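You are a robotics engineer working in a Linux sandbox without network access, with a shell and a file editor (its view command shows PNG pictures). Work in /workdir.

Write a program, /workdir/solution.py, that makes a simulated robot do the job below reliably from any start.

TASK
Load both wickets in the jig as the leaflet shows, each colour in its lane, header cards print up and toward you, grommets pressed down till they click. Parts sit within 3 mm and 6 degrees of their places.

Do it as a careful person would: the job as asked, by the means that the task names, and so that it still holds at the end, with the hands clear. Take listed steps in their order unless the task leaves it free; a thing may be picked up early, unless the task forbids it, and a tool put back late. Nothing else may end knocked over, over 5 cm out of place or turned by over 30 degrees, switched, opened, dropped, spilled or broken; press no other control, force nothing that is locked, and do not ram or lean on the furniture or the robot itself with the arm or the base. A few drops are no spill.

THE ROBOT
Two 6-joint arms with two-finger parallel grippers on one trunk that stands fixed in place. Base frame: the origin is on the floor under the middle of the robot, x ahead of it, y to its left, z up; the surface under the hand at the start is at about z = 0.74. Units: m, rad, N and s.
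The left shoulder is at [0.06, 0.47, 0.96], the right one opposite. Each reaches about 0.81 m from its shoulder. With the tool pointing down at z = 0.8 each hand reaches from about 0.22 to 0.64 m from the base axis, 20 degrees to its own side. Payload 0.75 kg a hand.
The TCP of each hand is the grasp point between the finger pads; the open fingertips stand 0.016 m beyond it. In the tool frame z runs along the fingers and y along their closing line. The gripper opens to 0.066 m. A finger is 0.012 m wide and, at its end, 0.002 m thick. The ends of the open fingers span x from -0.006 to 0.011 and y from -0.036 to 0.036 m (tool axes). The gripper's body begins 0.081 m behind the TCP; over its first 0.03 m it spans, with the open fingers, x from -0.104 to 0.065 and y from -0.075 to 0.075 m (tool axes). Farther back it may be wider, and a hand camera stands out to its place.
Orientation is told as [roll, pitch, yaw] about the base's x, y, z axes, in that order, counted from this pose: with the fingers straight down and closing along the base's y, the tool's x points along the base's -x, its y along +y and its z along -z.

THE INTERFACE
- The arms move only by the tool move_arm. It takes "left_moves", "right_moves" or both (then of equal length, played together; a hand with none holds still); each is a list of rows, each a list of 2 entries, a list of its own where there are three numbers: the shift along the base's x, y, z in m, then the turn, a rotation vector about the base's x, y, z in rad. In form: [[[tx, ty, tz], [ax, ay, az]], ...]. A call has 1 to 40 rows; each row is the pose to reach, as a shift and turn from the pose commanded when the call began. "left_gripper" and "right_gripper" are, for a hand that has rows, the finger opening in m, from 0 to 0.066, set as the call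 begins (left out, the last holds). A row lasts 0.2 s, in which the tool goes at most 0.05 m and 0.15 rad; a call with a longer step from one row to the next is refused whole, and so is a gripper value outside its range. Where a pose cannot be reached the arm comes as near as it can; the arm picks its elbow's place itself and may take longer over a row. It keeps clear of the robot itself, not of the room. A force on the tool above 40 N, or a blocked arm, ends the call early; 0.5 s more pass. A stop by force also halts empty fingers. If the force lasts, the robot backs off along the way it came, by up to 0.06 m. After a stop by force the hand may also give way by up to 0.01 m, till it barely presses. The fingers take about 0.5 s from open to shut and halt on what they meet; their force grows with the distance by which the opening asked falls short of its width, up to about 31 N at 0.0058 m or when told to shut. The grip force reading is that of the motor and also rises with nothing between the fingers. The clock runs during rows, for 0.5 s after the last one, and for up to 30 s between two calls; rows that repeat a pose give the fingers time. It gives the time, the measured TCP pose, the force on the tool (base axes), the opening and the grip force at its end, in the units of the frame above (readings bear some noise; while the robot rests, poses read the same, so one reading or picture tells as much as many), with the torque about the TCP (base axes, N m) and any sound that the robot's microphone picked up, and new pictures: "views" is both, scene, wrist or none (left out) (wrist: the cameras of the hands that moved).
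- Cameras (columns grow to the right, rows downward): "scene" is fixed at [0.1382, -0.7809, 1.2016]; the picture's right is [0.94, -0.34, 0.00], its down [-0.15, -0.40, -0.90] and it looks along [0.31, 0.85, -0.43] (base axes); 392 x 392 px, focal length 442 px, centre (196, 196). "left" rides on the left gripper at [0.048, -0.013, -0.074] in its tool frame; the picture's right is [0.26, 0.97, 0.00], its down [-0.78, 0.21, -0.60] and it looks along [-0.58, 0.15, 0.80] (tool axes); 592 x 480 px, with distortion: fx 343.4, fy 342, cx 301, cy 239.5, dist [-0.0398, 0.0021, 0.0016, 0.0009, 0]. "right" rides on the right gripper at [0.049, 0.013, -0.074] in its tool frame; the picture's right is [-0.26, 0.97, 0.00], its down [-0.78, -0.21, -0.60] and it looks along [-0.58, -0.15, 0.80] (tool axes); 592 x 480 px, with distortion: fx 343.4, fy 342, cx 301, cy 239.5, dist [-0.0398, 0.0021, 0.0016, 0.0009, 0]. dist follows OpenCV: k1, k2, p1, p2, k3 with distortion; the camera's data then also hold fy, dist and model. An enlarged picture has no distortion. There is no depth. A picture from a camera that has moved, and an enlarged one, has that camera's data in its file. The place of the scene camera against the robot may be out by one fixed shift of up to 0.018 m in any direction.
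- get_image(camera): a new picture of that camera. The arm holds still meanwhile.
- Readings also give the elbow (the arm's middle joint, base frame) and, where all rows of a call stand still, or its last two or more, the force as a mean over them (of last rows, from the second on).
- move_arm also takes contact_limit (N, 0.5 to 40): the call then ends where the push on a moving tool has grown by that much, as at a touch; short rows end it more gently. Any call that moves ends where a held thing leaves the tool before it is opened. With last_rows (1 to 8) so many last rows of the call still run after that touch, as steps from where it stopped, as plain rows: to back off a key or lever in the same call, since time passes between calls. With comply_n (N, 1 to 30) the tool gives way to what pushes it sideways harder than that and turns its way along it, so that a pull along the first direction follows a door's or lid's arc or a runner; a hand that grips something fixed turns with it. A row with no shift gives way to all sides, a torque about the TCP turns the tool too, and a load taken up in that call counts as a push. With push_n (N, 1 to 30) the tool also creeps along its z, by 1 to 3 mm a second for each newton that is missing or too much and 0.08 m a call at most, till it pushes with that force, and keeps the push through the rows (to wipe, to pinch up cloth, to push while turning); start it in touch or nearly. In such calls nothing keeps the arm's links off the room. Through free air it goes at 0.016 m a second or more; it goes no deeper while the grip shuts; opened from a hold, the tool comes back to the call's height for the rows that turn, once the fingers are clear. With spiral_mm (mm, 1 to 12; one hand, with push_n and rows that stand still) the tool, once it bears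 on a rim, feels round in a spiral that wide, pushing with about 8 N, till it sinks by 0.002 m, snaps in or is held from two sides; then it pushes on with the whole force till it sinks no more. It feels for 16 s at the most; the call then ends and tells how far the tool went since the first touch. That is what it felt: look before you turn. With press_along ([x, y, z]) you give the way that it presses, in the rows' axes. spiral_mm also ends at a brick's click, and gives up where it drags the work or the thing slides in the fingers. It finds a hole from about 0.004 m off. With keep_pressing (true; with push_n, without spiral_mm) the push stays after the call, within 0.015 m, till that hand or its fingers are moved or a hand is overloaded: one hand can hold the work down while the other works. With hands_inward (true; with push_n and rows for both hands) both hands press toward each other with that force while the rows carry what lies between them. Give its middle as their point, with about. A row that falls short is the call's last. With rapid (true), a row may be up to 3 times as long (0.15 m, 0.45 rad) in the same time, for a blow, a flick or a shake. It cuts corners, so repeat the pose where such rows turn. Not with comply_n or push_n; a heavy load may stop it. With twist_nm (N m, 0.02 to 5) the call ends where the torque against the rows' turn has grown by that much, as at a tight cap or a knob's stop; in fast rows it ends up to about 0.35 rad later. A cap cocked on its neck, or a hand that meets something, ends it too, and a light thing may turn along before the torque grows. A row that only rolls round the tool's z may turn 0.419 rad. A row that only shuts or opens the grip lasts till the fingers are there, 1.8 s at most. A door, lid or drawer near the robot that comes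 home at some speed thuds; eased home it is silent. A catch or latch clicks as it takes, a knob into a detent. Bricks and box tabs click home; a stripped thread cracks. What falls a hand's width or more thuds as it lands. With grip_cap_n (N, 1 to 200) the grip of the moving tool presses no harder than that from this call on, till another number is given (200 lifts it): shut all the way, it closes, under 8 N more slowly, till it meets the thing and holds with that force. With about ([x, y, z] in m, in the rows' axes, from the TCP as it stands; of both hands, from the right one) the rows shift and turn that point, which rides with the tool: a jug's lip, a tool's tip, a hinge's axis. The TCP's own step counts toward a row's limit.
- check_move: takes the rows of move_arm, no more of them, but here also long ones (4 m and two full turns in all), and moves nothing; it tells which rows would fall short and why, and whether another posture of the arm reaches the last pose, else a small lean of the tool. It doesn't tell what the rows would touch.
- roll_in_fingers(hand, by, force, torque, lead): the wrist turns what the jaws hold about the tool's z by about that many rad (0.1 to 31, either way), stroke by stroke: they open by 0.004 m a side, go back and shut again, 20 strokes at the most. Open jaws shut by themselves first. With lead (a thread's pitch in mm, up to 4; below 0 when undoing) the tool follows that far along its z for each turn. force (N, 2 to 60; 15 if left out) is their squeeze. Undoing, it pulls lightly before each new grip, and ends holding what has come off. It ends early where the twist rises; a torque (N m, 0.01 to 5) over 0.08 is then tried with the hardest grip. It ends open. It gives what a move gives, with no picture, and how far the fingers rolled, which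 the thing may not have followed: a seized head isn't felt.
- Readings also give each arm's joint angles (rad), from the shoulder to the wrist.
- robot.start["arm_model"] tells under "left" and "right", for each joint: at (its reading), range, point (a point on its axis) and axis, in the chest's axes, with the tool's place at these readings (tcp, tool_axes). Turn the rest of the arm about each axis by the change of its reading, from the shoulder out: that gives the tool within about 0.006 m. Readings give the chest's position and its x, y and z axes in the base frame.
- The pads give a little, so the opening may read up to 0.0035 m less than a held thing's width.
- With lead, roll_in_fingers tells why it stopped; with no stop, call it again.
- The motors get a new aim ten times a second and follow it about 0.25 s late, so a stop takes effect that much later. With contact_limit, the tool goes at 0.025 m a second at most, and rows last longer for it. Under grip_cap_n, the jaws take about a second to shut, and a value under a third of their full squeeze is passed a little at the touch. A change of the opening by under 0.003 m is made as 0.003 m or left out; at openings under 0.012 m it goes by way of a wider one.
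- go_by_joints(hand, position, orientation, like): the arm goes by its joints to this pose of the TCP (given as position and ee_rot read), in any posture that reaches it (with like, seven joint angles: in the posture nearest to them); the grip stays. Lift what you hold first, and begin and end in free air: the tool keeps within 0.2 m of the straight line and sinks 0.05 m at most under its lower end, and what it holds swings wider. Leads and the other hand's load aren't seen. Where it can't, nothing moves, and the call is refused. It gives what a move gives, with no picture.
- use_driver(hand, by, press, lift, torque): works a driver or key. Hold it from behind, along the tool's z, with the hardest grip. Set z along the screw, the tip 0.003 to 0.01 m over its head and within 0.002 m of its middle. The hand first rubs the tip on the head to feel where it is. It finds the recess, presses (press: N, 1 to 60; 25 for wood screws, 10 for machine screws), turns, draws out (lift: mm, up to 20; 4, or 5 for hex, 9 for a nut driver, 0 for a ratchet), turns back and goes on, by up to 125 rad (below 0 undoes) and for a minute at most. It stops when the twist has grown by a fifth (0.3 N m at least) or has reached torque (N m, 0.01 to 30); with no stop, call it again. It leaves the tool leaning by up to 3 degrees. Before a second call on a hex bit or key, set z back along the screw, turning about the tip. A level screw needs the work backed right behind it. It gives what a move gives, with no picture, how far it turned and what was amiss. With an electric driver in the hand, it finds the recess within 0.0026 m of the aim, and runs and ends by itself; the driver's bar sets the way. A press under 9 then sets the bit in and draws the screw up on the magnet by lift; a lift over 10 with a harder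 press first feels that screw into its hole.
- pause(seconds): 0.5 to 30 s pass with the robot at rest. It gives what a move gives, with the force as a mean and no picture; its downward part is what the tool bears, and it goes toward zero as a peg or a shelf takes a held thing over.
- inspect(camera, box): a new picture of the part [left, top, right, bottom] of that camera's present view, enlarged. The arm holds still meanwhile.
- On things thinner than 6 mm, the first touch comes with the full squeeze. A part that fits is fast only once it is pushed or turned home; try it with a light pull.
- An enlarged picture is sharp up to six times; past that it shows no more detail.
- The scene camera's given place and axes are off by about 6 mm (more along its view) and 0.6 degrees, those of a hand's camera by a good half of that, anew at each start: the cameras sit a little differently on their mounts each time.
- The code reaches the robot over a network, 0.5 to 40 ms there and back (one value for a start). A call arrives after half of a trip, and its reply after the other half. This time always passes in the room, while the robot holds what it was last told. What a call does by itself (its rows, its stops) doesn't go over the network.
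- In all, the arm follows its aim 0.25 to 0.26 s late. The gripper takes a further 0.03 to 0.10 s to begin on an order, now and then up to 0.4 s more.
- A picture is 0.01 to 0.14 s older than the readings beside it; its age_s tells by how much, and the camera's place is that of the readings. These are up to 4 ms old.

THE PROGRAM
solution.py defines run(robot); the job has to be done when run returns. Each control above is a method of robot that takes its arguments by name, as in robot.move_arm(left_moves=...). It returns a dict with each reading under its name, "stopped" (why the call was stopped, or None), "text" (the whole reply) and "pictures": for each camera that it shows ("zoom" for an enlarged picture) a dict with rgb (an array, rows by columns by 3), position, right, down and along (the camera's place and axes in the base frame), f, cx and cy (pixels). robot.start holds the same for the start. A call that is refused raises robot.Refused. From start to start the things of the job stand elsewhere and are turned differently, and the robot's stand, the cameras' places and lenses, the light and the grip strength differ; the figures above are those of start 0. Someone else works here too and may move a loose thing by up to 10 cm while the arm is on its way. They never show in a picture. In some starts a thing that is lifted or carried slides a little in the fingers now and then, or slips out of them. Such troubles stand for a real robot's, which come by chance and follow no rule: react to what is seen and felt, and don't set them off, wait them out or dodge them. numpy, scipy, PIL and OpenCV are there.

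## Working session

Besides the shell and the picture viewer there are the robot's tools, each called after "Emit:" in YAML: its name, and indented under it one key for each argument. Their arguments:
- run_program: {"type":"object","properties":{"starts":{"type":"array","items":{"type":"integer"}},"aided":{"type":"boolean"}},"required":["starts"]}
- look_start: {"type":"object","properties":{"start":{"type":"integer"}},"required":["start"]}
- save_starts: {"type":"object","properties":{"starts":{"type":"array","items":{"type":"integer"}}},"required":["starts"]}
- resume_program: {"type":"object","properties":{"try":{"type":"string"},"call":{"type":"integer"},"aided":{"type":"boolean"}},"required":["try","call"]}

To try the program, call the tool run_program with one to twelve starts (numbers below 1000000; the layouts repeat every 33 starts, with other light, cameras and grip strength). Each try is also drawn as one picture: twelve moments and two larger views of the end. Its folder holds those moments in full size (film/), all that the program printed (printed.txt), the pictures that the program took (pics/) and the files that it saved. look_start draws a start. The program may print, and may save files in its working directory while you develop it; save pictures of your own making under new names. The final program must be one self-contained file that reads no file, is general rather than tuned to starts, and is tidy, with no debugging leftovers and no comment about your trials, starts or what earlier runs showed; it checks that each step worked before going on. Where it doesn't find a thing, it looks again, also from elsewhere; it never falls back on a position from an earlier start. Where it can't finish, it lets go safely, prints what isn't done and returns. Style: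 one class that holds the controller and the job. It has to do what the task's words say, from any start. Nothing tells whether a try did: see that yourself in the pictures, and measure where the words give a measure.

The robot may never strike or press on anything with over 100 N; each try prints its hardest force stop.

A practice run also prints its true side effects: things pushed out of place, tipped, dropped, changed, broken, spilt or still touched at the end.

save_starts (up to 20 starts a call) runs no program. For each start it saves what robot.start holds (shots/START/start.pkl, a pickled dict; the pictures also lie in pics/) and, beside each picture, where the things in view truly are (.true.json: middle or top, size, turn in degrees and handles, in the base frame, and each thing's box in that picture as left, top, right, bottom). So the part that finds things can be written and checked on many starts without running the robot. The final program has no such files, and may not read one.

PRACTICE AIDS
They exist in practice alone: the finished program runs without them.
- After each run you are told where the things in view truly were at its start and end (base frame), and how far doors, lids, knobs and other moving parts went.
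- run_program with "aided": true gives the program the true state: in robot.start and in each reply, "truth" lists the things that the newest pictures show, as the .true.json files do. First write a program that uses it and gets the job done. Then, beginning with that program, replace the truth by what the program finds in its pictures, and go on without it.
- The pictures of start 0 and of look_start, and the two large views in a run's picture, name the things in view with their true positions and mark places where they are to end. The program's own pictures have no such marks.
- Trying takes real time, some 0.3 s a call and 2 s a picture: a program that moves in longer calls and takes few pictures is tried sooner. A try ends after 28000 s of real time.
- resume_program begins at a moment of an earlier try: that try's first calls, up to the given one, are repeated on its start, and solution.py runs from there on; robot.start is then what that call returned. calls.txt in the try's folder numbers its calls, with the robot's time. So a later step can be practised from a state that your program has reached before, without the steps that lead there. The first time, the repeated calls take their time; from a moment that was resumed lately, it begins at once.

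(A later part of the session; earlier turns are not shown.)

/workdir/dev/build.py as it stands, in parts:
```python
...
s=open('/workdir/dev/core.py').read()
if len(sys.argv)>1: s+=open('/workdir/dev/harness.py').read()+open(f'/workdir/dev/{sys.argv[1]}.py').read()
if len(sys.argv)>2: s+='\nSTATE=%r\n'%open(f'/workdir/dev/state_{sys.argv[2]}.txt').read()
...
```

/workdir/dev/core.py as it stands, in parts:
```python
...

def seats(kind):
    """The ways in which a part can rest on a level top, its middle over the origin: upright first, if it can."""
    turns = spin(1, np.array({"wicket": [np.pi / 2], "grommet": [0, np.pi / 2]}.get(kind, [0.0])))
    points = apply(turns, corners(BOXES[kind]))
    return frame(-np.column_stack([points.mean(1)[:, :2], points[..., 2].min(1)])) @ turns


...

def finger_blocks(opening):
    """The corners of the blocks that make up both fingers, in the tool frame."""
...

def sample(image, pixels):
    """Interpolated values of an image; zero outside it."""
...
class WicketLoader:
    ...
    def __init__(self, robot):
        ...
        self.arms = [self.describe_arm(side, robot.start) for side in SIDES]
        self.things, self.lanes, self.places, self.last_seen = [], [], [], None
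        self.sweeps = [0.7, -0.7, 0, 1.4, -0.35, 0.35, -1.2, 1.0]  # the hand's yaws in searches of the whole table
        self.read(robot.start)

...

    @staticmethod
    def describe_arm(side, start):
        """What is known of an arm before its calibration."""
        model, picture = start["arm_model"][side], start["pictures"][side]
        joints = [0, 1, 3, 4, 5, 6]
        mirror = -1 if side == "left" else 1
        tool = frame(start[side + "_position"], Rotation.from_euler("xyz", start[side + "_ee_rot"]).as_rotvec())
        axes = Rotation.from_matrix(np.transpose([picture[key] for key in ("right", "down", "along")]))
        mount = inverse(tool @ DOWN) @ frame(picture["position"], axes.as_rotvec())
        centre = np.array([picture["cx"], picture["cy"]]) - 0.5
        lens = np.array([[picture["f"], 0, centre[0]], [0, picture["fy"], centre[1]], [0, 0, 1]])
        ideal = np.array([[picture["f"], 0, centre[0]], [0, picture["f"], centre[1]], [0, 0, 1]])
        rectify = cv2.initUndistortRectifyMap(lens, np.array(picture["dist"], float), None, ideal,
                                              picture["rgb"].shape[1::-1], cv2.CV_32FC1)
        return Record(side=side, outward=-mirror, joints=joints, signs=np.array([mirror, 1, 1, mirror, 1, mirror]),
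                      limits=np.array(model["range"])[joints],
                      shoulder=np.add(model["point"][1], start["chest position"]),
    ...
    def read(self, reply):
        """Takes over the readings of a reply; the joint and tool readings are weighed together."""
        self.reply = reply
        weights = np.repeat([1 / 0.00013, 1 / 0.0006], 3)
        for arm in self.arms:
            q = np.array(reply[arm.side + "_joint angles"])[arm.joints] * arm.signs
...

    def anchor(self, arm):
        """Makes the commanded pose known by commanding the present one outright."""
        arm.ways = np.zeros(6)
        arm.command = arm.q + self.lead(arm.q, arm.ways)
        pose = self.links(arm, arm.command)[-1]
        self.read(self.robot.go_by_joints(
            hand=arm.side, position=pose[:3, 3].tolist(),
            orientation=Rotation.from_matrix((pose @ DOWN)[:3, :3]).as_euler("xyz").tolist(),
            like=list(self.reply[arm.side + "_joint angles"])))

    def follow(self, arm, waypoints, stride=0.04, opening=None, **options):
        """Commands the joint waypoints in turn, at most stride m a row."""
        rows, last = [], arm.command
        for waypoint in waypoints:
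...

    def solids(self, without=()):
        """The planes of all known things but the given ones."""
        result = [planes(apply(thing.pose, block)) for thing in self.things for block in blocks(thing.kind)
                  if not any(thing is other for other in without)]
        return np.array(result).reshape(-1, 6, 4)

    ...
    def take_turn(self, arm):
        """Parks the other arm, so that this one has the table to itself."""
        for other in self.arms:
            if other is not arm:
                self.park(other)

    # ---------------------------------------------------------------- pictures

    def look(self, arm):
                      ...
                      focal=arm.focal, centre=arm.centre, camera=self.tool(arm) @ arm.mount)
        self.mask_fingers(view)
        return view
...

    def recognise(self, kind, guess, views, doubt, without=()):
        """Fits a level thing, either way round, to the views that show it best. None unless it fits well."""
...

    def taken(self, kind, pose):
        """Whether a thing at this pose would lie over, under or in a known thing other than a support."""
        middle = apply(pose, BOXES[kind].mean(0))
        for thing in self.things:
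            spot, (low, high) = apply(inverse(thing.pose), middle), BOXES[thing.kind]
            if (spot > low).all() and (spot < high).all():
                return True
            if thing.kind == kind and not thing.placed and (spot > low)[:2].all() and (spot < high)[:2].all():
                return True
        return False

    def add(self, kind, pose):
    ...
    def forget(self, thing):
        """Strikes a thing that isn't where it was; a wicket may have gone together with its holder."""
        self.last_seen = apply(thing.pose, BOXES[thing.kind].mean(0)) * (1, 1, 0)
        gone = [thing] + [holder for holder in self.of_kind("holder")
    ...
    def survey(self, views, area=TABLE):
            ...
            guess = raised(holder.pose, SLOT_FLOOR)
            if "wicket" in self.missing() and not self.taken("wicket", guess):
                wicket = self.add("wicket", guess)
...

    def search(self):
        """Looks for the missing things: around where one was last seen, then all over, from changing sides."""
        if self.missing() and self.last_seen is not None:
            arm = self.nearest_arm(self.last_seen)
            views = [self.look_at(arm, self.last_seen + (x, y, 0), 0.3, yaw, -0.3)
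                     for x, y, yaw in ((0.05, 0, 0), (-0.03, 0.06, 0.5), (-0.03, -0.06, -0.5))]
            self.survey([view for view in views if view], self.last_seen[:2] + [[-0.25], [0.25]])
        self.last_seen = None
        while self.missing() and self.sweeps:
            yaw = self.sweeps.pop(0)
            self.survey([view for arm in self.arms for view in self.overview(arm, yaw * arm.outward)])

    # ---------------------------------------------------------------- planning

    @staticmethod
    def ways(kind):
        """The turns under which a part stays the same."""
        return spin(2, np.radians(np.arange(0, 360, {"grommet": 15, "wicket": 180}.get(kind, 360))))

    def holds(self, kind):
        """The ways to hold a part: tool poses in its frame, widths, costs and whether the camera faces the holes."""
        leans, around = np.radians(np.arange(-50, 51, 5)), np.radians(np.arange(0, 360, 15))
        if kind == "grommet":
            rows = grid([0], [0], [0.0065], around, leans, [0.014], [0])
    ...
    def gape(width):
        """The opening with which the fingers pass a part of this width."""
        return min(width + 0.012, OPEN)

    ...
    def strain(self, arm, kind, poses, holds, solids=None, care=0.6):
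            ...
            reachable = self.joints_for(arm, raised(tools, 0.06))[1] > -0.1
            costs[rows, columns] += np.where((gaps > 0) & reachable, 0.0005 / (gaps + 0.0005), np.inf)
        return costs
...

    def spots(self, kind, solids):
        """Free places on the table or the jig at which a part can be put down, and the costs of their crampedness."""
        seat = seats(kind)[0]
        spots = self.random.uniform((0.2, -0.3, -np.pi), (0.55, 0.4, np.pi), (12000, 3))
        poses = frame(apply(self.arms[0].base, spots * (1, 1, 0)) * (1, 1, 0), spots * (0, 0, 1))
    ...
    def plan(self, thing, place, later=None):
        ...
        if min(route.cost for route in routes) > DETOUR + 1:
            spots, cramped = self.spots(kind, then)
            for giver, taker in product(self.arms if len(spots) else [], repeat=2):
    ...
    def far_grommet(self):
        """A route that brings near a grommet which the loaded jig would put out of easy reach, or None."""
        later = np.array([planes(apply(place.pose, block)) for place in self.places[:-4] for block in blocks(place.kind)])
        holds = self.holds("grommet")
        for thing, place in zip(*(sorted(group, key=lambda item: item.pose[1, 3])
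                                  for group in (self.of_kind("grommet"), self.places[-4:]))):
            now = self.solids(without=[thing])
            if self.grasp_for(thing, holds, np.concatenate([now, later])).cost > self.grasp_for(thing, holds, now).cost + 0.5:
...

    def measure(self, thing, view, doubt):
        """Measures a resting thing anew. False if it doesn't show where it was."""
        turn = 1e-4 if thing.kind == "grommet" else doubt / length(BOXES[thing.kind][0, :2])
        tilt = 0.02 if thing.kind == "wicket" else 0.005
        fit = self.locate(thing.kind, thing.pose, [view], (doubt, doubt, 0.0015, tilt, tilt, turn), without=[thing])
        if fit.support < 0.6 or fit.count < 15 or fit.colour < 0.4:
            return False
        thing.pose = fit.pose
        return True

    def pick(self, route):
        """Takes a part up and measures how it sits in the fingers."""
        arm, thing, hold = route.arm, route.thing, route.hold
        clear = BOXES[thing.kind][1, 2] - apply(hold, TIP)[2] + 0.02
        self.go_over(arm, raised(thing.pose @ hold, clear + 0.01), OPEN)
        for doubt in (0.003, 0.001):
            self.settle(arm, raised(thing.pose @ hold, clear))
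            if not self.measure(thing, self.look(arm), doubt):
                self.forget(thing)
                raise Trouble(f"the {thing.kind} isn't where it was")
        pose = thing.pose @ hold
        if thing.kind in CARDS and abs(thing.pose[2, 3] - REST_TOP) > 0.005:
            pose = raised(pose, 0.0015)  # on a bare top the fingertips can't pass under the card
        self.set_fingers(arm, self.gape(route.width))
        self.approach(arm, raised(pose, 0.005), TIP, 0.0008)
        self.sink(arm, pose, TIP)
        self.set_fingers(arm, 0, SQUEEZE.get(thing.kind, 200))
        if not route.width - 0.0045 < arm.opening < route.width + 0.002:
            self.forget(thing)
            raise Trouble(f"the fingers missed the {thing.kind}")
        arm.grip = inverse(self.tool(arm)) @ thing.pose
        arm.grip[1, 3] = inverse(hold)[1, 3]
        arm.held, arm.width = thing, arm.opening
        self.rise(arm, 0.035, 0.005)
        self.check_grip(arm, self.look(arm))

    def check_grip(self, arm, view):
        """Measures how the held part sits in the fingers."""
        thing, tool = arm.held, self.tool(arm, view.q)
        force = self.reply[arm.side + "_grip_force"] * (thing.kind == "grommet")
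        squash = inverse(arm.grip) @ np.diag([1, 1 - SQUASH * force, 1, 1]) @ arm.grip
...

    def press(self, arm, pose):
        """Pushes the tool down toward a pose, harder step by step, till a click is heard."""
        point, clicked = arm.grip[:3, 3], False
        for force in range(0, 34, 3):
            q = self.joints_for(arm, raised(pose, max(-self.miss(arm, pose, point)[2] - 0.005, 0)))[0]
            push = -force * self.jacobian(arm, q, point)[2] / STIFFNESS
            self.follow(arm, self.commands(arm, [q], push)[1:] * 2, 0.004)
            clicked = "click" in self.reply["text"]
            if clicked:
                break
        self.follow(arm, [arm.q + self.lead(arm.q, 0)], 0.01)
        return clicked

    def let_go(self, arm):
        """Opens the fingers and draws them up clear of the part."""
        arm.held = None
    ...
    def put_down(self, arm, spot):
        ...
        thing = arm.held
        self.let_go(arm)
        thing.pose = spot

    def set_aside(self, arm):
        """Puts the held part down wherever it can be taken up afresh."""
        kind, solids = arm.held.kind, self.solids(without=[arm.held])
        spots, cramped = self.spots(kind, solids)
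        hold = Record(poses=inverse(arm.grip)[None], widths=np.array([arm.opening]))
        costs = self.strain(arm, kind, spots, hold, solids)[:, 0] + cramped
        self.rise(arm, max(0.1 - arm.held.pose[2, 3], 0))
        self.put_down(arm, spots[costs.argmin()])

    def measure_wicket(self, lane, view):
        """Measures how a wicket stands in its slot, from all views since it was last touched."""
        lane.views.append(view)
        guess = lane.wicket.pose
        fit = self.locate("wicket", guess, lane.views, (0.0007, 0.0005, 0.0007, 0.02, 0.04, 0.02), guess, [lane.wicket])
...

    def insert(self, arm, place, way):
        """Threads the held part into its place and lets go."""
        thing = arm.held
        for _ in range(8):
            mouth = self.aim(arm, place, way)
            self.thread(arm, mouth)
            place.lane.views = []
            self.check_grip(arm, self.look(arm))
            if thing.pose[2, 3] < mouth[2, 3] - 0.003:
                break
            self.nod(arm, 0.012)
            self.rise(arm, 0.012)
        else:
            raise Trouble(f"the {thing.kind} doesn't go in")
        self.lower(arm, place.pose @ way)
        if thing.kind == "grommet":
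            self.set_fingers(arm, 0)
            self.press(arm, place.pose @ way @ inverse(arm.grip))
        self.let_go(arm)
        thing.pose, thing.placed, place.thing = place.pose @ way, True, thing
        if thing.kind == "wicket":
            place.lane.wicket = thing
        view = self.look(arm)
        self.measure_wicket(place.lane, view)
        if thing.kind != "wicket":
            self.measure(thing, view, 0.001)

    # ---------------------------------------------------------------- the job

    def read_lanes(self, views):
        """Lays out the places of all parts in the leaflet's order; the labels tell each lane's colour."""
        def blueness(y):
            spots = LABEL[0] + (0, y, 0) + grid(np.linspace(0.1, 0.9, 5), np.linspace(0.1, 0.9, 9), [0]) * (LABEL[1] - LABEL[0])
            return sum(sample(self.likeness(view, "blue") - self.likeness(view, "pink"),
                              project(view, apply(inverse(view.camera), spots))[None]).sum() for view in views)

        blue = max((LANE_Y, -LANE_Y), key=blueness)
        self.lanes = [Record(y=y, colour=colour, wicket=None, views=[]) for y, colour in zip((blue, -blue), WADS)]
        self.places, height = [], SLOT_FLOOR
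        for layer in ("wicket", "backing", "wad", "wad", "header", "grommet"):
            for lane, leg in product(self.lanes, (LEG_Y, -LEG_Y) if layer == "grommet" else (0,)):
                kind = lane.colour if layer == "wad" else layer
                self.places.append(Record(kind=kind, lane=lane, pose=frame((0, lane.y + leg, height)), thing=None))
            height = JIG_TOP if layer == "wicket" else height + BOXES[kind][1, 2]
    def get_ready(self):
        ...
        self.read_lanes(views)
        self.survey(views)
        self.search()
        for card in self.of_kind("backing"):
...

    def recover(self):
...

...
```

```bash
cd /workdir && cat > /tmp/p2.py <<'E'
import sys; sys.path.insert(0,'/workdir/dev')
from ed import *
rep('''def sample(image, pixels):''','''def silhouette(view, camera, solids):
    """Which pixels of a view show any of the solids; camera is the camera's pose in their frame."""
    rows, columns = view.image.shape[:2]
    pixels = grid(np.arange(1.5, rows, 4), np.arange(1.5, columns, 4))[:, ::-1]
    rays = np.column_stack([(pixels - view.centre) / view.focal, np.ones(len(pixels))])
    covered = hidden(camera[:3, 3], apply(camera, rays), solids)
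    return cv2.resize(covered.reshape(rows // 4, -1).astype(np.float32), (columns, rows)) > 0.5


def sample(image, pixels):''')
rep('''def finger_blocks(opening):''','''def solids_of(things):
    """The planes of all blocks of these things."""
    return np.array([planes(apply(thing.pose, block)) for thing in things for block in blocks(thing.kind)]).reshape(-1, 6, 4)


def finger_blocks(opening):''')
method('solids','''
    def solids(self, without=()):
        """The solids of all known things but the given ones."""
        return solids_of(thing for thing in self.things if not any(thing is other for other in without))
''')
rep('''        later = np.array([planes(apply(place.pose, block)) for place in self.places[:-4] for block in blocks(place.kind)])
        holds = self.holds("grommet")
''','''        later, holds = solids_of(self.places[:-4]), self.holds("grommet")
''')
method('mask_fingers','''
    @staticmethod
    def mask_fingers(view):
        """Notes which pixels of a view show the room, not the fingers."""
        fingers = np.array([planes(block) for block in finger_blocks(view.opening)])
        view.free = cv2.erode(np.float32(~silhouette(view, view.arm.mount, fingers)), np.ones((9, 9)), borderValue=0)

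    def mask_known(self, view):
        """Blanks out the leaflet and the edges of all known things in a view, lest they pass for a lost thing."""
        solids = self.solids()
        view.free[silhouette(view, view.camera, solids_of(self.of_kind("leaflet")))] = 0
        for thing in self.things:
            points = self.visible_edges(view, thing.kind, thing.pose, solids, 2)[0]
            for column, row in project(view, apply(inverse(view.camera) @ thing.pose, points)):
                cv2.circle(view.free, (round(column), round(row)), 2, 0, -1)
''')
rep('''        self.things, self.lanes, self.places, self.last_seen = [], [], [], None
        self.sweeps = [0.7, -0.7, 0, 1.4, -0.35, 0.35, -1.2, 1.0]  # the hand's yaws in searches of the whole table
''','''        self.things, self.lanes, self.places = [], [], []
        self.active, self.last_seen, self.snaps = self.arms[0], np.zeros(3), 0
        self.patience = 70  # how many more patches of the table may be searched
''')
rep('''        self.reply = reply
''','''        self.reply = reply
        self.snaps += any(sound in str(reply.get("heard")) for sound in ("snap", "click"))
''')
method('anchor','''
    def anchor(self, arm):
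        """Makes the commanded pose known by commanding the present one outright."""
        command = arm.q + self.lead(arm.q, 0)
        pose = self.links(arm, command)[-1]
        arm.command, arm.ways = arm.q, np.zeros(6)
        with suppress(self.robot.Refused):
            self.read(self.robot.go_by_joints(
                hand=arm.side, position=pose[:3, 3].tolist(),
                orientation=Rotation.from_matrix((pose @ DOWN)[:3, :3]).as_euler("xyz").tolist(),
                like=list(self.reply[arm.side + "_joint angles"])))
            arm.command = command
''')
method('trim','''
    def correction(self, arm, pose, point):
        """A step of the joints with little friction against a point's level miss, at the price of a slight lean."""
        light, weights, step = [0, 3, 4, 5], np.array([1, 1, 0, 0.02, 0.02, 0.1]), np.zeros(6)
        miss = self.miss(arm, pose, point).reshape(2, 3) @ arm.base[:3, :3]
        jacobian = self.jacobian(arm, arm.q, point)[:, light]
        step[light] = np.linalg.lstsq(jacobian * weights[:, None], miss.ravel() * weights, None)[0]
        arm.ways = np.where(abs(step) > 0.0003, np.sign(step), arm.ways)
        return 0.7 * np.clip(step, -0.02, 0.02)

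    def trim(self, arm, pose, point, tolerance, attempts=12):
        """Takes out a point's level miss."""
        for attempt in range(attempts):
            if length(self.miss(arm, pose, point)[:2]) < tolerance * (1 + attempt / 12):
                return
            self.follow(arm, [arm.command + self.correction(arm, pose, point)] * 2)
''')
rep('''        for other in self.arms:
            if other is not arm:
                self.park(other)
''','''        for other in self.arms:
            if other is not arm:
                self.park(other)
        self.active = arm
''')
method('recognise','''
    def fit_resting(self, kind, guess, views, doubt, sway=0.005, without=()):
        """Fits a resting thing that may be off its guess by doubt (m) along the table, and tilted by sway (rad)."""
        points = apply(guess, corners(BOXES[kind]))
        reach = min(length((points - points.mean(0))[:, :2]).max(), 0.12)
        turn = 1e-4 if kind == "grommet" and guess[2, 2] > 0.7 else doubt / reach
        spread = doubt, doubt, 0.0015 + 0.02 * sway, sway, sway, turn
        return self.locate(kind, guess, views, spread, frame(points.mean(0), (0, 0, heading(guess))), without)

    def recognise(self, kind, guess, views, doubt, sway=0.005):
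        """Fits a thing, either way round, to the views that show it best. None unless it fits well."""
        solids = self.solids()
        views = sorted(views, key=lambda view: -self.exposure(view, kind, guess, solids))[:3]
        middle = frame(BOXES[kind].mean(0))
        ways = [guess, guess @ middle @ spin(2, np.pi) @ inverse(middle)][:1 + (kind in FLAT)]
        fit = max((self.fit_resting(kind, way, views, doubt, sway) for way in ways), key=lambda fit: fit.merit)
        return fit if fit.support > 0.5 and fit.count > 20 and fit.colour > 0.4 else None
''')
method('taken','''
    def taken(self, kind, pose):
        """Whether a thing at this pose would have its middle in a known thing."""
        spots = [(apply(inverse(thing.pose), middle_of(kind, pose)), BOXES[thing.kind]) for thing in self.things]
        return any((spot > low).all() and (spot < high).all() for spot, (low, high) in spots)

    def covers(self, kind, pose):
        """Whether a thing at this pose would lie over or under a known one of its kind."""
        spots = [apply(inverse(thing.pose), middle_of(kind, pose)) for thing in self.of_kind(kind)]
        return any(((spot > BOXES[kind][0]) & (spot < BOXES[kind][1]))[:2].all() for spot in spots)
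''')
method('add','''
    def add(self, kind, pose, astray=False):
        """Notes a thing; astray tells that it no longer lies where it did at the start."""
        self.things.append(Record(kind=kind, pose=pose, astray=astray, placed=False, snapped=False))
        return self.things[-1]
''')
rep('''self.last_seen = apply(thing.pose, BOXES[thing.kind].mean(0)) * (1, 1, 0)''','''self.last_seen = middle_of(thing.kind, thing.pose) * (1, 1, 0)''')
method('survey','''
    def survey(self, views, area, kinds):
        """Adds the things of these kinds that lie level in the area, on the table or on a card rest."""
        for kind in filter(COLOURS.get, kinds):
            leaflet = kind == "leaflet"
            guesses = [guess for height in ((REST_TOP, 0) if kind in CARDS else (0,))
                       for guess in self.candidates(kind, views, BEHIND_JIG if leaflet else area, height, COUNTS[kind] + 2)
                       if not self.taken(kind, guess) and (not leaflet or abs(heading(guess)) < 0.6)]
            fits = [self.recognise(kind, guess, views, 0.012 if leaflet else 0.004) for guess in guesses]
            for fit in sorted(filter(None, fits), key=lambda fit: -fit.merit):
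                if kind in self.missing() and not self.taken(kind, fit.pose) and not self.covers(kind, fit.pose):
                    card = self.add(kind, fit.pose)
                    if kind == "backing" and card.pose[2, 3] > REST_TOP / 2 and len(self.of_kind("rest")) < 2:
                        self.add("rest", card.pose @ frame((-0.03, 0, -REST_TOP)))

    def check_holders(self):
        """Takes a close look for a missing wicket at each holder that isn't known to have one."""
        for holder in self.of_kind("holder"):
            guess = raised(holder.pose, SLOT_FLOOR)
            if "wicket" in self.missing() and not self.taken("wicket", guess) and not holder.placed:
                wicket = self.add("wicket", guess)
                middle, yaw = middle_of("wicket", guess), wrap(2 * heading(guess)) / 2
                view = self.look_at(self.nearest_arm(middle), middle, 0.22, yaw, -0.2)
                if not (view and self.measure(wicket, view, 0.002)):
                    self.things.pop()

    def dropped(self, kind, seat, spots, relief):
        """The poses in which a part comes to rest on a relief when it is let down at each x, y and yaw."""
        spheres = self.part_spheres(kind, seat)
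        poses = frame(spots * (1, 1, 0), spots * (0, 0, 1))
        cells = (apply(poses, spheres[:, :3])[..., :2] - relief.corner) / relief.cell
        needs = sample(relief.heights, cells[..., ::-1]) + np.float32(spheres[:, 3] - spheres[:, 2])
        reach = np.maximum(abs(spheres[:, :2]).max(0), 0.02)
        levers, slopes = np.float32(spheres[:, :2] / reach), np.zeros((len(spots), 2), np.float32)
        for step in np.geomspace(0.008, 0.0002, 30):  # the side that bears is raised till the middle lies lowest
            slopes += step * levers[(needs - slopes @ levers.T).argmax(1)]
        poses[:, 2, 3] = (needs - slopes @ levers.T).max(1)
        return poses @ frame(turn=np.arctan(slopes / reach) @ [[0, -1, 0], [1, 0, 0]]) @ seat

    def likely_poses(self, kind, seat, views, area, relief):
        """The few distinct poses of a dropped part in the area that agree best with the views."""
        alike = solids_of(thing for thing in self.things if kind in COLOURS and thing.kind in COLOURS
                          and length(np.subtract(COLOURS[thing.kind], COLOURS[kind])[:2]) < 0.2)
        clues = [self.clues(view, kind, frame(view.camera[:3, 3] * (1, 1, 0)) @ seat, alike[:0]) for view in views]
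        for clue in clues:
            if clue.colour is not None:
                clue.colour[silhouette(clue.view, clue.view.camera, alike) & (clue.colour > 0)] = 0
        size = np.ptp(BOXES[kind], axis=0).max()
        spots = self.random.uniform([*area[0], -np.pi], [*area[1], np.pi], (60000, 3))
        for blur, keep, scatter in ((6, 1000, 0.004), (4, 400, 0.002), (2.5, 400, 0)):
            poses = [self.dropped(kind, seat, some, relief) for some in np.array_split(spots, 1 + len(spots) // 10000)]
            scores = np.concatenate([sum(self.agreement(clue, some, blur) for clue in clues) for some in poses])
            best = np.argsort(-scores)[:keep]
            poses, spots = np.concatenate(poses)[best], np.repeat(spots[best], 15, 0)
            spots += self.random.normal(size=spots.shape) * scatter * np.array([1, 1, 2 / size])
        distinct = []
        while len(poses) and len(distinct) < 3:
            distinct.append(poses[0])
            poses = poses[length(middle_of(kind, poses) - middle_of(kind, poses[0])) > 0.012]
        return distinct

    def gather(self, kind, views, area):
        """Adds a missing thing that lies anyhow in the area: in its place, on the table or on other things."""
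        xs, ys = (np.arange(low - 0.1, high + 0.1, 0.002) for low, high in np.transpose(area))
        heights = ground(grid(xs, ys), self.solids(without=self.of_kind("wicket", "leaflet")))
        relief = Record(heights=np.float32(heights).reshape(len(xs), -1), corner=(xs[0], ys[0]), cell=0.002)
        guesses = [place.pose for place in self.places if place.kind == kind and not place.thing][:1]
        for seat in seats(kind):
            guesses += self.likely_poses(kind, seat, views, area, relief)
        fits = [self.recognise(kind, guess, views, 0.002, 0.01 if kind in ("grommet", "holder") else 0.06) for guess in guesses]
        fits = [fit for fit in fits if fit and fit.support > 0.65 and not self.taken(kind, fit.pose)]
        if fits:
            self.add(kind, max(fits, key=lambda fit: fit.merit).pose, astray=True)
''')
method('search','''
    def search(self):
        """Looks for the missing things: where one was last seen, then patch by patch over the whole table."""
        patches = apply(self.arms[0].base, grid((0.32, 0.57), np.arange(-0.46, 0.6, 0.21), [TABLE_Z]))
        patches = [self.last_seen, *patches[np.argsort(length(patches - self.last_seen))]]
        for turn, patch in product((0, 0.6), patches):
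            if not self.missing() or not self.patience:
                return
            self.patience -= 1
            arm, area = self.nearest_arm(patch), patch[:2] + [[-0.14], [0.14]]
            views = [self.look_at(arm, patch + (x, y, 0), 0.3, yaw + turn, -0.3)
                     for x, y, yaw in ((-0.03, -0.05, -0.6), (0.04, 0, 0), (-0.03, 0.05, 0.6))]
            views = [view for view in views if view]
            for view in views:
                self.mask_known(view)
            for kind in self.missing() if views else ():
                if kind == "wicket":
                    self.check_holders()
                if kind != "leaflet" and kind in self.missing():
                    self.gather(kind, views, area)
                if kind != "grommet" and kind in self.missing():
                    self.survey(views, area, [kind])
''')
rep('''            costs[rows, columns] += np.where((gaps > 0) & reachable, 0.0005 / (gaps + 0.0005), np.inf)''',
'''            tightness = 0.0005 / (np.maximum(gaps, 0) + 0.0005) - 2000 * np.minimum(gaps, 0)
            costs[rows, columns] += np.where((gaps > -0.003) & reachable, tightness, np.inf)''')
method('choose','''
    def loose(self, kind):
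        """The parts of a kind that aren't placed yet, from right to left."""
        return sorted((thing for thing in self.of_kind(kind) if not thing.placed), key=lambda thing: thing.pose[1, 3])

    def choose(self, place):
        """The route of the loose part that suits a place: one that is astray, else the one on the same side."""
        things = self.loose(place.kind)
        if not things:
            raise Trouble(f"no {place.kind} was found")
        rank = sum(other.kind == place.kind and not other.thing and other.pose[1, 3] < place.pose[1, 3] for other in self.places)
        routes = [self.plan(thing, place) for thing in things]
        costs = [length(thing.pose[:3, 3] - place.pose[:3, 3]) if place.kind in WADS else 10 * abs(n - rank)
                 for n, thing in enumerate(things)]
        return routes[np.argmin([min(route.cost, 100) + cost - 50 * route.thing.astray for route, cost in zip(routes, costs)])]
''')
rep('''        for thing, place in zip(*(sorted(group, key=lambda item: item.pose[1, 3])
                                  for group in (self.of_kind("grommet"), self.places[-4:]))):
''','''        for thing, place in zip(self.loose("grommet"), sorted(self.places[-4:], key=lambda place: place.pose[1, 3])):
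''')
method('measure','''
    def measure(self, thing, view, doubt):
        """Measures a resting thing anew. False if it doesn't show where it was."""
        fit = self.fit_resting(thing.kind, thing.pose, [view], doubt, 0.02 if thing.kind == "wicket" else 0.005, [thing])
        if fit.count < 15 or fit.support < (0.6 if fit.colour > 0.4 else 0.75):
            return False
        thing.pose = fit.pose
        return True

    def confirm(self, arm, thing, doubt):
        """Measures a part with the hand's camera, or strikes it."""
        if not self.measure(thing, self.look(arm), doubt):
            self.forget(thing)
            raise Trouble(f"the {thing.kind} isn't where it was")

    def reach(self, route):
        """Measures a part from close by and brings the fingers to its hold, but no deeper than what lies under them."""
        arm, thing, hold = route.arm, route.thing, route.hold
        clear = apply(thing.pose, corners(BOXES[thing.kind]))[:, 2].max() - apply(thing.pose @ hold, TIP)[2] + 0.02
        self.go_over(arm, raised(thing.pose @ hold, clear + 0.01), OPEN)
        for doubt in (0.003, 0.001):
            self.settle(arm, raised(thing.pose @ hold, clear))
            self.confirm(arm, thing, doubt)
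        tips = apply(thing.pose @ hold, finger_blocks(self.gape(route.width))[:2, ::2].reshape(-1, 3))
        pose = raised(thing.pose @ hold, max((ground(tips, self.solids()) - tips[:, 2]).max() - 0.0005, 0))
        self.set_fingers(arm, self.gape(route.width))
        self.approach(arm, raised(pose, 0.005), TIP, 0.0008)
        self.sink(arm, pose, TIP)

    def grasp(self, route):
        """Shuts the fingers on a part."""
        arm, thing = route.arm, route.thing
        self.reach(route)
        self.set_fingers(arm, 0, SQUEEZE.get(thing.kind, 200))
        for _ in range(3):
            if arm.opening > route.width + 0.002:  # the fingertips drag on what lies under them
                self.nod(arm, 0.0007)
        if not route.width - 0.0045 < arm.opening < route.width + 0.002:
            self.forget(thing)
            raise Trouble(f"the fingers missed the {thing.kind}")
        arm.grip = inverse(self.tool(arm)) @ thing.pose
        arm.grip[1, 3] = inverse(route.hold)[1, 3]
        arm.held, arm.width = thing, arm.opening

    def shove(self, thing):
        """Drags a part that the fingers can't get round into the open, with their shut tips pressed on its top."""
        kind, solids, holds = thing.kind, self.solids(without=[thing]), self.holds(thing.kind)
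        shifts = grid(np.linspace(-0.04, 0.04, 9), np.linspace(-0.04, 0.04, 9), [0])
        gaps = [self.clearance(frame(share * shifts + (0, 0, 0.001)), self.part_spheres(kind, thing.pose), solids, floor=-1)
                for share in (0, 0.2, 0.5, 0.8, 1.1)]
        shifts = shifts[np.min(gaps, 0) >= np.minimum(gaps[0], 0.0005)]
        costs = [holds.costs + self.strain(arm, kind, frame(0.7 * shifts) @ thing.pose, holds, solids) for arm in self.arms]
        costs = np.min(costs, (0, 2)) + 10 * length(shifts)
        yaws, leans = grid(np.radians(np.arange(0, 360, 15)), np.radians(np.arange(-40, 41, 10))).T
        tools = frame(middle_of(kind, thing.pose) + (0, 0, 0.002)) @ spin(2, yaws) @ spin(1, -leans) @ DOWN @ frame(-TIP)
        pushes = Record(poses=inverse(thing.pose) @ tools, widths=np.zeros(len(tools)), costs=0)
        route = self.grasp_for(thing, pushes, solids)
        if route.cost + costs.min() == np.inf:
            raise Trouble(f"the {kind} can't be reached")
        arm, shift = route.arm, shifts[costs.argmin()]
        self.reach(route)
        start = self.tool(arm)
        self.nod(arm, -0.005)
        for share in np.minimum(np.arange(1, 16) / 6, 1):
            self.trim(arm, frame(share * shift) @ start, TIP, 0.003, 1)
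        thing.pose = frame(self.miss(arm, start, TIP)[:3] * (-1, -1, 0)) @ thing.pose
        self.let_go(arm)
        self.confirm(arm, thing, 0.01)

    def pick(self, route):
        """Takes a part up and measures how it sits in the fingers."""
        self.grasp(route)
        self.rise(route.arm, 0.035, 0.005)
        self.check_grip(route.arm, self.look(route.arm))
''')
import ed,re
a=ed.s.index('    def pick(self, route):',ed.s.index('    def pick(self, route):')+10); b=ed.s.index('    def check_grip')
ed.s=ed.s[:a]+ed.s[b:]
rep('''        return min(width + 0.012, OPEN)''','''        return min(width + 0.012, OPEN) if width else 0.0''')
method('press','''
    def press(self, arm, pose):
        """Pushes the held grommet down on its line, harder step by step, and tells whether it snapped home."""
        point, snaps = arm.grip[:3, 3], self.snaps
        push = -2 * self.jacobian(arm, arm.q, point)[2] / STIFFNESS  # 2 N more
        self.set_fingers(arm, 0)
        for _ in range(20):
            self.follow(arm, [arm.command + push + self.correction(arm, pose, point)] * 2, 0.004)
            if self.snaps > snaps or self.reply[arm.side + "_wrist_force"][2] > 32:
                break
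        arm.ways = np.zeros(6)
        self.follow(arm, [arm.q + self.lead(arm.q, arm.ways)] * 2, 0.01)
        self.trim(arm, pose, point, 0.0005, 6)
        return self.snaps > snaps
''')
rep('''        self.let_go(arm)
        thing.pose = spot
''','''        self.let_go(arm)
        thing.pose, thing.astray = spot, True
''')
method('set_aside','''
    def set_aside(self, arm):
        """Puts the held part down wherever it can be taken up afresh."""
        kind, solids = arm.held.kind, self.solids(without=[arm.held])
        spots, costs = self.spots(kind, solids)
        rolled = np.linalg.inv(seats(kind)[0]) @ spin(1, np.array([0, -0.5, 0.5, -1, 1, -1.57, 1.57, np.pi])) @ seats(kind)[0]
        spots = spots @ rolled[self.random.integers(len(rolled), size=len(spots)) * (kind == "wicket")]
        spots[:, 2, 3] += apply(spots[:1] * 0 + seats(kind)[0], corners(BOXES[kind]))[0, :, 2].min()
        hold = Record(poses=inverse(arm.grip)[None], widths=np.array([arm.opening]))
        costs += self.strain(arm, kind, spots, hold, solids)[:, 0]
        self.rise(arm, max(0.1 - arm.held.pose[2, 3], 0))
        self.put_down(arm, spots[costs.argmin()])
''')
method('set_aside','''
    def set_aside(self, arm):
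        """Puts the held part down wherever it can be taken up afresh."""
        thing, solids = arm.held, self.solids(without=[arm.held])
        attitude = frame(turn=(0, 0, -heading(thing.pose))) @ thing.pose if thing.kind == "wicket" else seats(thing.kind)[0]
        spots, costs = self.spots(thing.kind, grounded(thing.kind, attitude), solids)
        hold = Record(poses=inverse(arm.grip)[None], widths=np.array([arm.opening]))
        costs += self.strain(arm, thing.kind, spots, hold, solids)[:, 0]
        if np.min(costs, initial=np.inf) == np.inf:
            costs = length(spots[:, :3, 3] - thing.pose[:3, 3])
        self.rise(arm, max(0.1 - thing.pose[2, 3], 0))
        self.put_down(arm, spots[costs.argmin()])
''')
rep('''def seats(kind):
    """The ways in which a part can rest on a level top, its middle over the origin: upright first, if it can."""
    turns = spin(1, np.array({"wicket": [np.pi / 2], "grommet": [0, np.pi / 2]}.get(kind, [0.0])))
    points = apply(turns, corners(BOXES[kind]))
    return frame(-np.column_stack([points.mean(1)[:, :2], points[..., 2].min(1)])) @ turns
''','''def grounded(kind, pose):
    """A part's pose shifted till its middle is over the origin and it touches the ground."""
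    points = apply(pose, corners(BOXES[kind]))
    return frame(-np.append(points.mean(0)[:2], points[:, 2].min())) @ pose


def seats(kind):
    """The ways in which a part can rest on a level top: upright first, if it can."""
    return [grounded(kind, spin(1, tilt)) for tilt in {"wicket": [np.pi / 2], "grommet": [0, np.pi / 2]}.get(kind, [0])]
''')
rep('''    def spots(self, kind, solids):
        """Free places on the table or the jig at which a part can be put down, and the costs of their crampedness."""
        seat = seats(kind)[0]
''','''    def spots(self, kind, seat, solids):
        """Free places on the table or the jig at which a part can be put down so, and the costs of their crampedness."""
''')
rep('''self.spots(kind, then)''','''self.spots(kind, seats(kind)[0], then)''')
method('insert','''
    def insert(self, arm, place, way):
        """Threads the held part onto the legs, or into the slot."""
        for _ in range(8):
            mouth = self.aim(arm, place, way)
            self.thread(arm, mouth)
            place.lane.views = []
            self.check_grip(arm, self.look(arm))
            if arm.held.pose[2, 3] < mouth[2, 3] - 0.003:
                return
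            self.nod(arm, 0.012)
            self.rise(arm, 0.012)
        raise Trouble(f"the {place.kind} doesn't go in")

    @staticmethod
    def is_threaded(thing, place):
        """Whether a part is on the legs, or in the slot, of an open place."""
        top = JIG_TOP if place.kind == "wicket" else SLOT_FLOOR + BOXES["wicket"][1, 2]
        return (thing.kind == place.kind and not place.thing and thing.pose[2, 3] < top - 0.003
                and thing.pose[2, 2] > 0.9 and length((thing.pose - place.pose)[:2, 3]) < 0.007)

    @staticmethod
    def misfit(thing, place):
        """How far a part's middle is from where it belongs."""
        return length(middle_of(thing.kind, thing.pose) - middle_of(place.kind, place.pose))

    def seat(self, arm, place):
        """Lowers the threaded part home, presses a grommet till it snaps, lets go, and measures how it sits."""
        thing, poses = arm.held, place.pose @ self.ways(place.kind)
        pose = poses[np.argmin(abs(wrap(heading(poses) - heading(thing.pose))))]
        self.lower(arm, pose)
        if thing.kind == "grommet" and not thing.snapped:
            thing.snapped = self.press(arm, pose @ inverse(arm.grip))
        self.let_go(arm)
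        thing.pose, place.tries = pose, place.tries + 1
        view = self.look(arm)
        if thing.kind == "wicket":
            place.lane.wicket, place.lane.views = thing, []
        self.measure_wicket(place.lane, view)
        if thing.kind != "wicket":
            self.measure(thing, view, 0.001)
        if place.tries == 3 or self.misfit(thing, place) < 0.0025 and thing.snapped == (thing.kind == "grommet"):
            thing.placed, place.thing = True, thing
''')
rep('''height)), thing=None))''','''height)), thing=None, tries=0))''')
rep('''        self.survey(views)
        self.search()
        for card in self.of_kind("backing"):
            self.add("rest", card.pose @ frame((-0.03, 0, -REST_TOP)))
''','''        self.survey(views, TABLE, self.missing())
        self.check_holders()
''')
rep(''' and not self.taken("wicket", guess) and not holder.placed:''',''' and not self.taken("wicket", guess):''')
method('recover','''
    def recover(self):
        """Frees the hands after a trouble."""
        for arm in self.arms:
            if arm.held and arm.opening < arm.width / 2:
                self.forget(arm.held)
                arm.held = None
            if arm.held and not any(self.is_threaded(arm.held, place) for place in self.places):
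                self.set_aside(arm)
            elif arm.opening < OPEN - 0.003:
                self.let_go(arm)
''')
method('persist','''
    def persist(self, step, *arguments):
        """Repeats a step till it tells that it is done; a posture in which it went wrong is shunned from then on."""
        for _ in range(12):
            try:
                self.recover()
                self.search()
                if step(*arguments):
                    return
            except (Trouble, self.robot.Refused) as trouble:
                print("Trouble:", trouble)
                self.active.shunned.append(self.active.q)
        raise Trouble("too many troubles")
''')
method('fetch_grommet','''
    def fetch_grommet(self):
        """Brings one far grommet near. True when there is none."""
        route = self.far_grommet()
        if route:
            self.pick(route)
            self.put_down(route.arm, route.spot)
        return not route
''')
method('fill','''
    def fill(self, place):
        """Does the next step toward having a part in a place. True when it is in."""
        for thing in self.loose(place.kind):
            if self.is_threaded(thing, place):
                route = self.grasp_for(thing, self.holds(thing.kind), self.solids(without=[thing]))
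                self.grasp(route)
                self.seat(route.arm, place)
                return thing.placed
        route = self.choose(place)
        if route.cost == np.inf:
            self.shove(route.thing)
        elif route.spot is None:
            self.pick(route)
            self.insert(route.arm, place, route.way)
            self.seat(route.arm, place)
        else:
            self.pick(route)
            self.put_down(route.arm, route.spot)
        return route.thing.placed
''')
method('run','''
    def run(self):
        """Does the whole job."""
        try:
            self.get_ready()
            for place in self.places:
                if place.kind != "grommet":
                    self.persist(self.fetch_grommet)
                self.persist(self.fill, place)
        except (Trouble, self.robot.Refused) as trouble:
            print("Giving up:", trouble)
        for arm in self.arms:
            self.park(arm)
''')
save()
E
python /tmp/p2.py; tail -22 dev/core.py; python -m pyflakes dev/core.py 2>&1 | head
```

```text
1574 lines
            self.seat(route.arm, place)
        else:
            self.pick(route)
            self.put_down(route.arm, route.spot)
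        return route.thing.placed

    def run(self):
        """Does the whole job."""
        try:
            self.get_ready()
            for place in self.places:
                if place.kind != "grommet":
                    self.persist(self.fetch_grommet)
                self.persist(self.fill, place)
        except (Trouble, self.robot.Refused) as trouble:
            print("Giving up:", trouble)
        for arm in self.arms:
            self.park(arm)


def run(robot):
    WicketLoader(robot).run()
python3.13: No module named pyflakes
```

```bash
cd /workdir && cat > /tmp/p3.py <<'E'
import sys; sys.path.insert(0,'/workdir/dev')
from ed import *
rep('''        start = self.tool(arm)
        self.nod(arm, -0.005)
        for share in np.minimum(np.arange(1, 16) / 6, 1):
            self.trim(arm, frame(share * shift) @ start, TIP, 0.003, 1)
''','''        start, lag = self.tool(arm), np.zeros(3)
        for share in np.minimum(np.arange(12) / 4, 1):
            goal = frame(share * shift) @ start
            q = self.joints_for(arm, frame(lag) @ goal)[0]
            self.follow(arm, self.commands(arm, [q], -4 * self.jacobian(arm, q, TIP)[2] / STIFFNESS)[1:] * 2, 0.004)
            lag += 0.4 * self.miss(arm, goal, TIP)[:3] * (1, 1, 0)
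''')
rep('''frame(middle_of(kind, thing.pose) + (0, 0, 0.002))''','''frame(apply(thing.pose, BOXES[kind].mean(0) * (1, 1, 2)))''')
save()
E
python /tmp/p3.py; python - <<'E'
s=open('/workdir/dev/harness.py').read()
s=s.replace("'truth', 'stopped'))]","'truth', 'stopped', 'stops so far', 'force stops'))]")
a=s.index("    def fill(s, place):"); b=s.index("_print = print")
s=s[:a]+'''    def truth_of(s, thing):
        key = {'holder': 'holder', 'leaflet': 'leaflet', 'rest': 'rest'}.get(thing.kind, thing.kind)
        c = apply(inverse(s.arms[0].base), middle_of(thing.kind, thing.pose))
        for l in s.robot.log[::-1]:
            if l[2].get('pictures'):
                T = [t for t in l[2].get('truth') or [] if key in t['name']]
                if T:
                    t = min(T, key=lambda t: length(c - t['centre'])); return 'true%s y%.0f t%.0f' % (((t['centre'] - c) * 1e3).round(), t['yaw'] + 90, t['tilt'])
                return ''
        return ''
    def add(s, kind, pose, astray=False):
        t = super().add(kind, pose, astray)
        if astray: print('  [%d] FOUND' % s.n(), kind, (middle_of(kind, pose) * 1e3).round(), 'y%.0f t%.0f' % (np.degrees(heading(pose)), np.degrees(np.arccos(pose[2, 2]))), s.truth_of(t))
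        return t
    def gather(s, kind, views, area):
        t = time.time(); n = len(s.fits or []); super().gather(kind, views, area)
        print('  [%d] gather %s %.0fs #%d' % (s.n(), kind, time.time() - t, n), ' '.join('%.2f' % f['support'] for f in s.fits[n:]))
        s.extra = getattr(s, 'extra', None) or []
        s.extra.append(dict(kind=kind, area=area, views=[(v.n, v.arm.side, v.q, v.opening) for v in views], things=[dict(vars(t)) for t in s.things if not (t.astray and t is s.things[-1] and kind not in s.missing())], places=[(p.kind, p.pose) for p in s.places if not p.thing],
                            arms=[{k: getattr(a, k) for k in ('base', 'offsets', 'mount', 'table_colour')} for a in s.arms]))
    def fill(s, place):
        s.verbose = place.kind in VERBOSE; s.at = [p is place for p in s.places].index(True)
        return super().fill(place)
    def travel(s, arm, goal, opening=None):
        drops = globals().get('DROPS', {}); at = getattr(s, 'at', None)
        if arm.held and drops.get(at):
            share = drops[at].pop(0); follow = s.follow
            def cut(arm, wp, stride, opening):
                wp = np.array(wp); path = np.vstack([np.linspace(a, b, 20) for a, b in zip(wp, wp[1:])])
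                d = np.cumsum(np.append(0, length(np.diff(s.tool(arm, path)[:, :2, 3], axis=0)) + 1e-5))
                follow(arm, list(path[:max(2, np.searchsorted(d, share * d[-1]))][::5]), stride)
            s.follow = cut
            try: super().travel(arm, goal, opening)
            finally: del s.follow
            print('  [%d] DROP' % s.n(), arm.held.kind, (middle_of(arm.held.kind, arm.held.pose) * 1e3).round())
            s.set_fingers(arm, min(arm.opening + 0.012, OPEN)); s.set_fingers(arm, 0)
            raise Trouble('dropped')
        super().travel(arm, goal, opening)
    def grasp(s, r):
        print('[%d] PICK' % s.n(), desc(r) if hasattr(r, 'spot') else 'AGAIN ' + r.thing.kind); return super().grasp(r)
    def shove(s, thing):
        p = thing.pose; print('[%d] SHOVE' % s.n()); super().shove(thing); print('  [%d] shoved' % s.n(), six(inverse(p) @ thing.pose))
    def seat(s, arm, place):
        t = arm.held; super().seat(arm, place); f = s.fits[-1]
        print('  [%d] seated' % s.n(), ((middle_of(t.kind, t.pose) - middle_of(t.kind, place.pose)) * 1e3).round(1), 's%.2f' % f['support'], s.truth_of(t), 'snap' * t.snapped)
    def thread(s, arm, mouth):
        n = s.n(); super().thread(arm, mouth)
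        print('  [%d] thread x%d (%.1f %.1f %.1f)' % (s.n(), s.n() - n, *((arm.held.pose - mouth)[:3, 3] * 1e3)))
    def lower(s, arm, pose):
        n = s.n(); super().lower(arm, pose)
        if s.verbose: print('  [%d] lower x%d (%.1f %.1f %.1f)' % (s.n(), s.n() - n, *((arm.held.pose - pose)[:3, 3] * 1e3)), s.reply[arm.side + '_wrist_force'])
    def follow(s, arm, *a, **k):
        super().follow(arm, *a, **k); who = sys._getframe(1).f_code.co_name
        if s.verbose and who == 'press' or who == 'shove': print('  [%d] %s' % (s.n(), who), ((arm.held.pose[:3, 3] if arm.held else apply(s.tool(arm), TIP)) * 1e3).round(1), s.reply[arm.side + '_wrist_force'])
    def set_fingers(s, arm, o, *a):
        super().set_fingers(arm, o, *a)
        if s.verbose and o == 0: print('  [%d] shut %.1f mm %.0f N' % (s.n(), arm.opening * 1e3, s.reply[arm.side + '_grip_force']))
'''+s[b:]
s=s.replace("job.get_ready = lambda: None; job.fetch_grommet = lambda: True","job.get_ready = lambda: None")
s=s.replace("[x for x in LINES if x.startswith(('Trouble', 'Giving'))][:6])","[x[:70] for x in LINES if x.startswith(('Trouble', 'Giving', 'Not done', 'Done'))][:8])")
open('/workdir/dev/harness.py','w').write(s)
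E
cat > dev/e5.py <<'E'
VERBOSE = ()
DROPS = {0: [0.3], 2: [0.5], 5: [0.6], 9: [0.5], 11: [0.4], 12: [0.7]}
def experiment(job):
    job.verbose = False; job.patience = 12
    job.run()
    job.robot.get_image(camera='scene')
E
python dev/build.py e5; cd dev; python dry.py 8 16 1 | cut -c1-300
```

```text
1576 lines
built 1708 lines
8 [0.53, 0] gap7 EARLY grom r c9.4 y-165 l30 at(0,0,6) VIA(-28,-165,0,-107) | EARLY grom l c7.9 y120 l40 at(0,0,6) VIA(10,275,0,-97) 8s
16 [0.53, 0] gap7 EARLY grom r c14.5 y150 l45 at(0,0,7) VIA(-243,-93,0,-30) 9s
1 [0.48, 0.1] gap4 blue l cinf y-0 l-40 at(-137,0,7) | head r c4.7 y-0 l-5 at(-1,0,-2) VIA(-178,-182,0,-42) 9s
```

Emit:
run_program:
  starts: [1]
  aided: true

```text
start 1: the program ran to its end; ended at 428 s after 261 calls; force stops 0; side effects: none; picture: runs/030_start1/film.png
truly, at the start (base frame, m): wire wicket middle [0.534, 0.247, 0.786], turned -72.0 degrees; backing card middle [0.369, 0.451, 0.756], turned -94.0 degrees; blue bag wad middle [0.372, 0.236, 0.747], turned -87.0 degrees; blue bag wad middle [0.337, 0.36, 0.747], turned -86.0 degrees; header card middle [0.521, 0.44, 0.756], turned -94.0 degrees; wire wicket middle [0.553, -0.055, 0.786], turned -70.0 degrees; backing card middle [0.318, -0.259, 0.756], turned -117.0 degrees; pink bag wad middle [0.309, -0.048, 0.747], turned -91.0 degrees; pink bag wad middle [0.298, -0.13, 0.747], turned -90.0 degrees; header card middle [0.453, -0.328, 0.756], turned -117.0 degrees; rubber grommet middle [0.599, 0.387, 0.746], turned -29.0 degrees; rubber grommet middle [0.347, 0.516, 0.746], turned -39.0 degrees; rubber grommet middle [0.496, -0.045, 0.746], turned -155.0 degrees; wire holder middle [0.534, 0.247, 0.753], turned -72.0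 degrees; card rest middle [0.36, -0.28, 0.747], turned -117.0 degrees; wire holder middle [0.553, -0.055, 0.753], turned -70.0 degrees
truly, at the end (base frame, m): wire wicket middle [0.577, 0.237, 0.755], turned -45.0 degrees; backing card middle [0.369, 0.451, 0.756], turned -94.0 degrees; blue bag wad middle [0.372, 0.236, 0.747], turned -87.0 degrees; blue bag wad middle [0.337, 0.36, 0.747], turned -86.0 degrees; header card middle [0.521, 0.44, 0.756], turned -94.0 degrees; wire wicket middle [0.479, 0.155, 0.793], turned -90.0 degrees; backing card middle [0.318, -0.259, 0.756], turned -117.0 degrees; pink bag wad middle [0.309, -0.048, 0.747], turned -91.0 degrees; pink bag wad middle [0.298, -0.13, 0.747], turned -90.0 degrees; header card middle [0.453, -0.328, 0.756], turned -117.0 degrees; rubber grommet middle [0.496, -0.045, 0.746], turned -155.0 degrees; card rest middle [0.416, 0.447, 0.747], turned -94.0 degrees; card rest middle [0.36, -0.28, 0.747], turned -117.0 degrees
real 191 s ['Trouble: dropped', "Trouble: the wicket isn't where it was", "Trouble: the wicket can't be reached", "Trouble: the wicket can't be reached", "Trouble: the wicket can't be reached", "Trouble: the wicket can't be reached", "Trouble: the wicket can't be reached", "Trouble: the wicket can't be reached"]
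```

```bash
cd /workdir && grep -v "SHOVE\|can't be reached" runs/030_start1/dev.txt | cut -c1-150
```

```text
  [77] FOUND holder [  73. -154.   13.] y21 t0 true[7. 4. 0.] y20 t0
  [77] gather holder 1s #62 0.40 0.88 0.34
[80] PICK grom l c6.1 y-45 l30 at(0,0,6) VIA(41,249,0,-23)
[112] PICK wick l c0.5 y-0 l10 at(0,0,68)
  [128] DROP wicket [ 42. 124. 108.]
Trouble: dropped
  [142] gather wicket 1s #74 0.20 0.55 0.58 0.53
  [150] FOUND wicket [ 88. 133.  22.] y140 t97 true[13.  9. -6.] y45 t90
  [150] gather wicket 1s #79 0.18 0.52 0.32 0.65
[150] PICK wick l c12.3 y105 l-50 at(0,15,51)
Trouble: the wicket isn't where it was
  [162] gather wicket 1s #85 0.27 0.50 0.62
  [170] FOUND wicket [ 90. 132.  21.] y144 t99 true[11. 10. -5.] y45 t90
  [170] gather wicket 1s #89 0.25 0.50 0.39 0.66
[170] PICK wick l c6.0 y-75 l35 at(0,15,50)
  [209] thread x20 (0.8 -1.3 -3.0)
  [247] thread x30 (2.2 -7.6 -5.0)
  [259] seated [0.6 0.3 0.4] s0.96 true[3. 7. 7.] y0 t6 
Giving up: too many troubles
  [261] TEXT ['taken']
```

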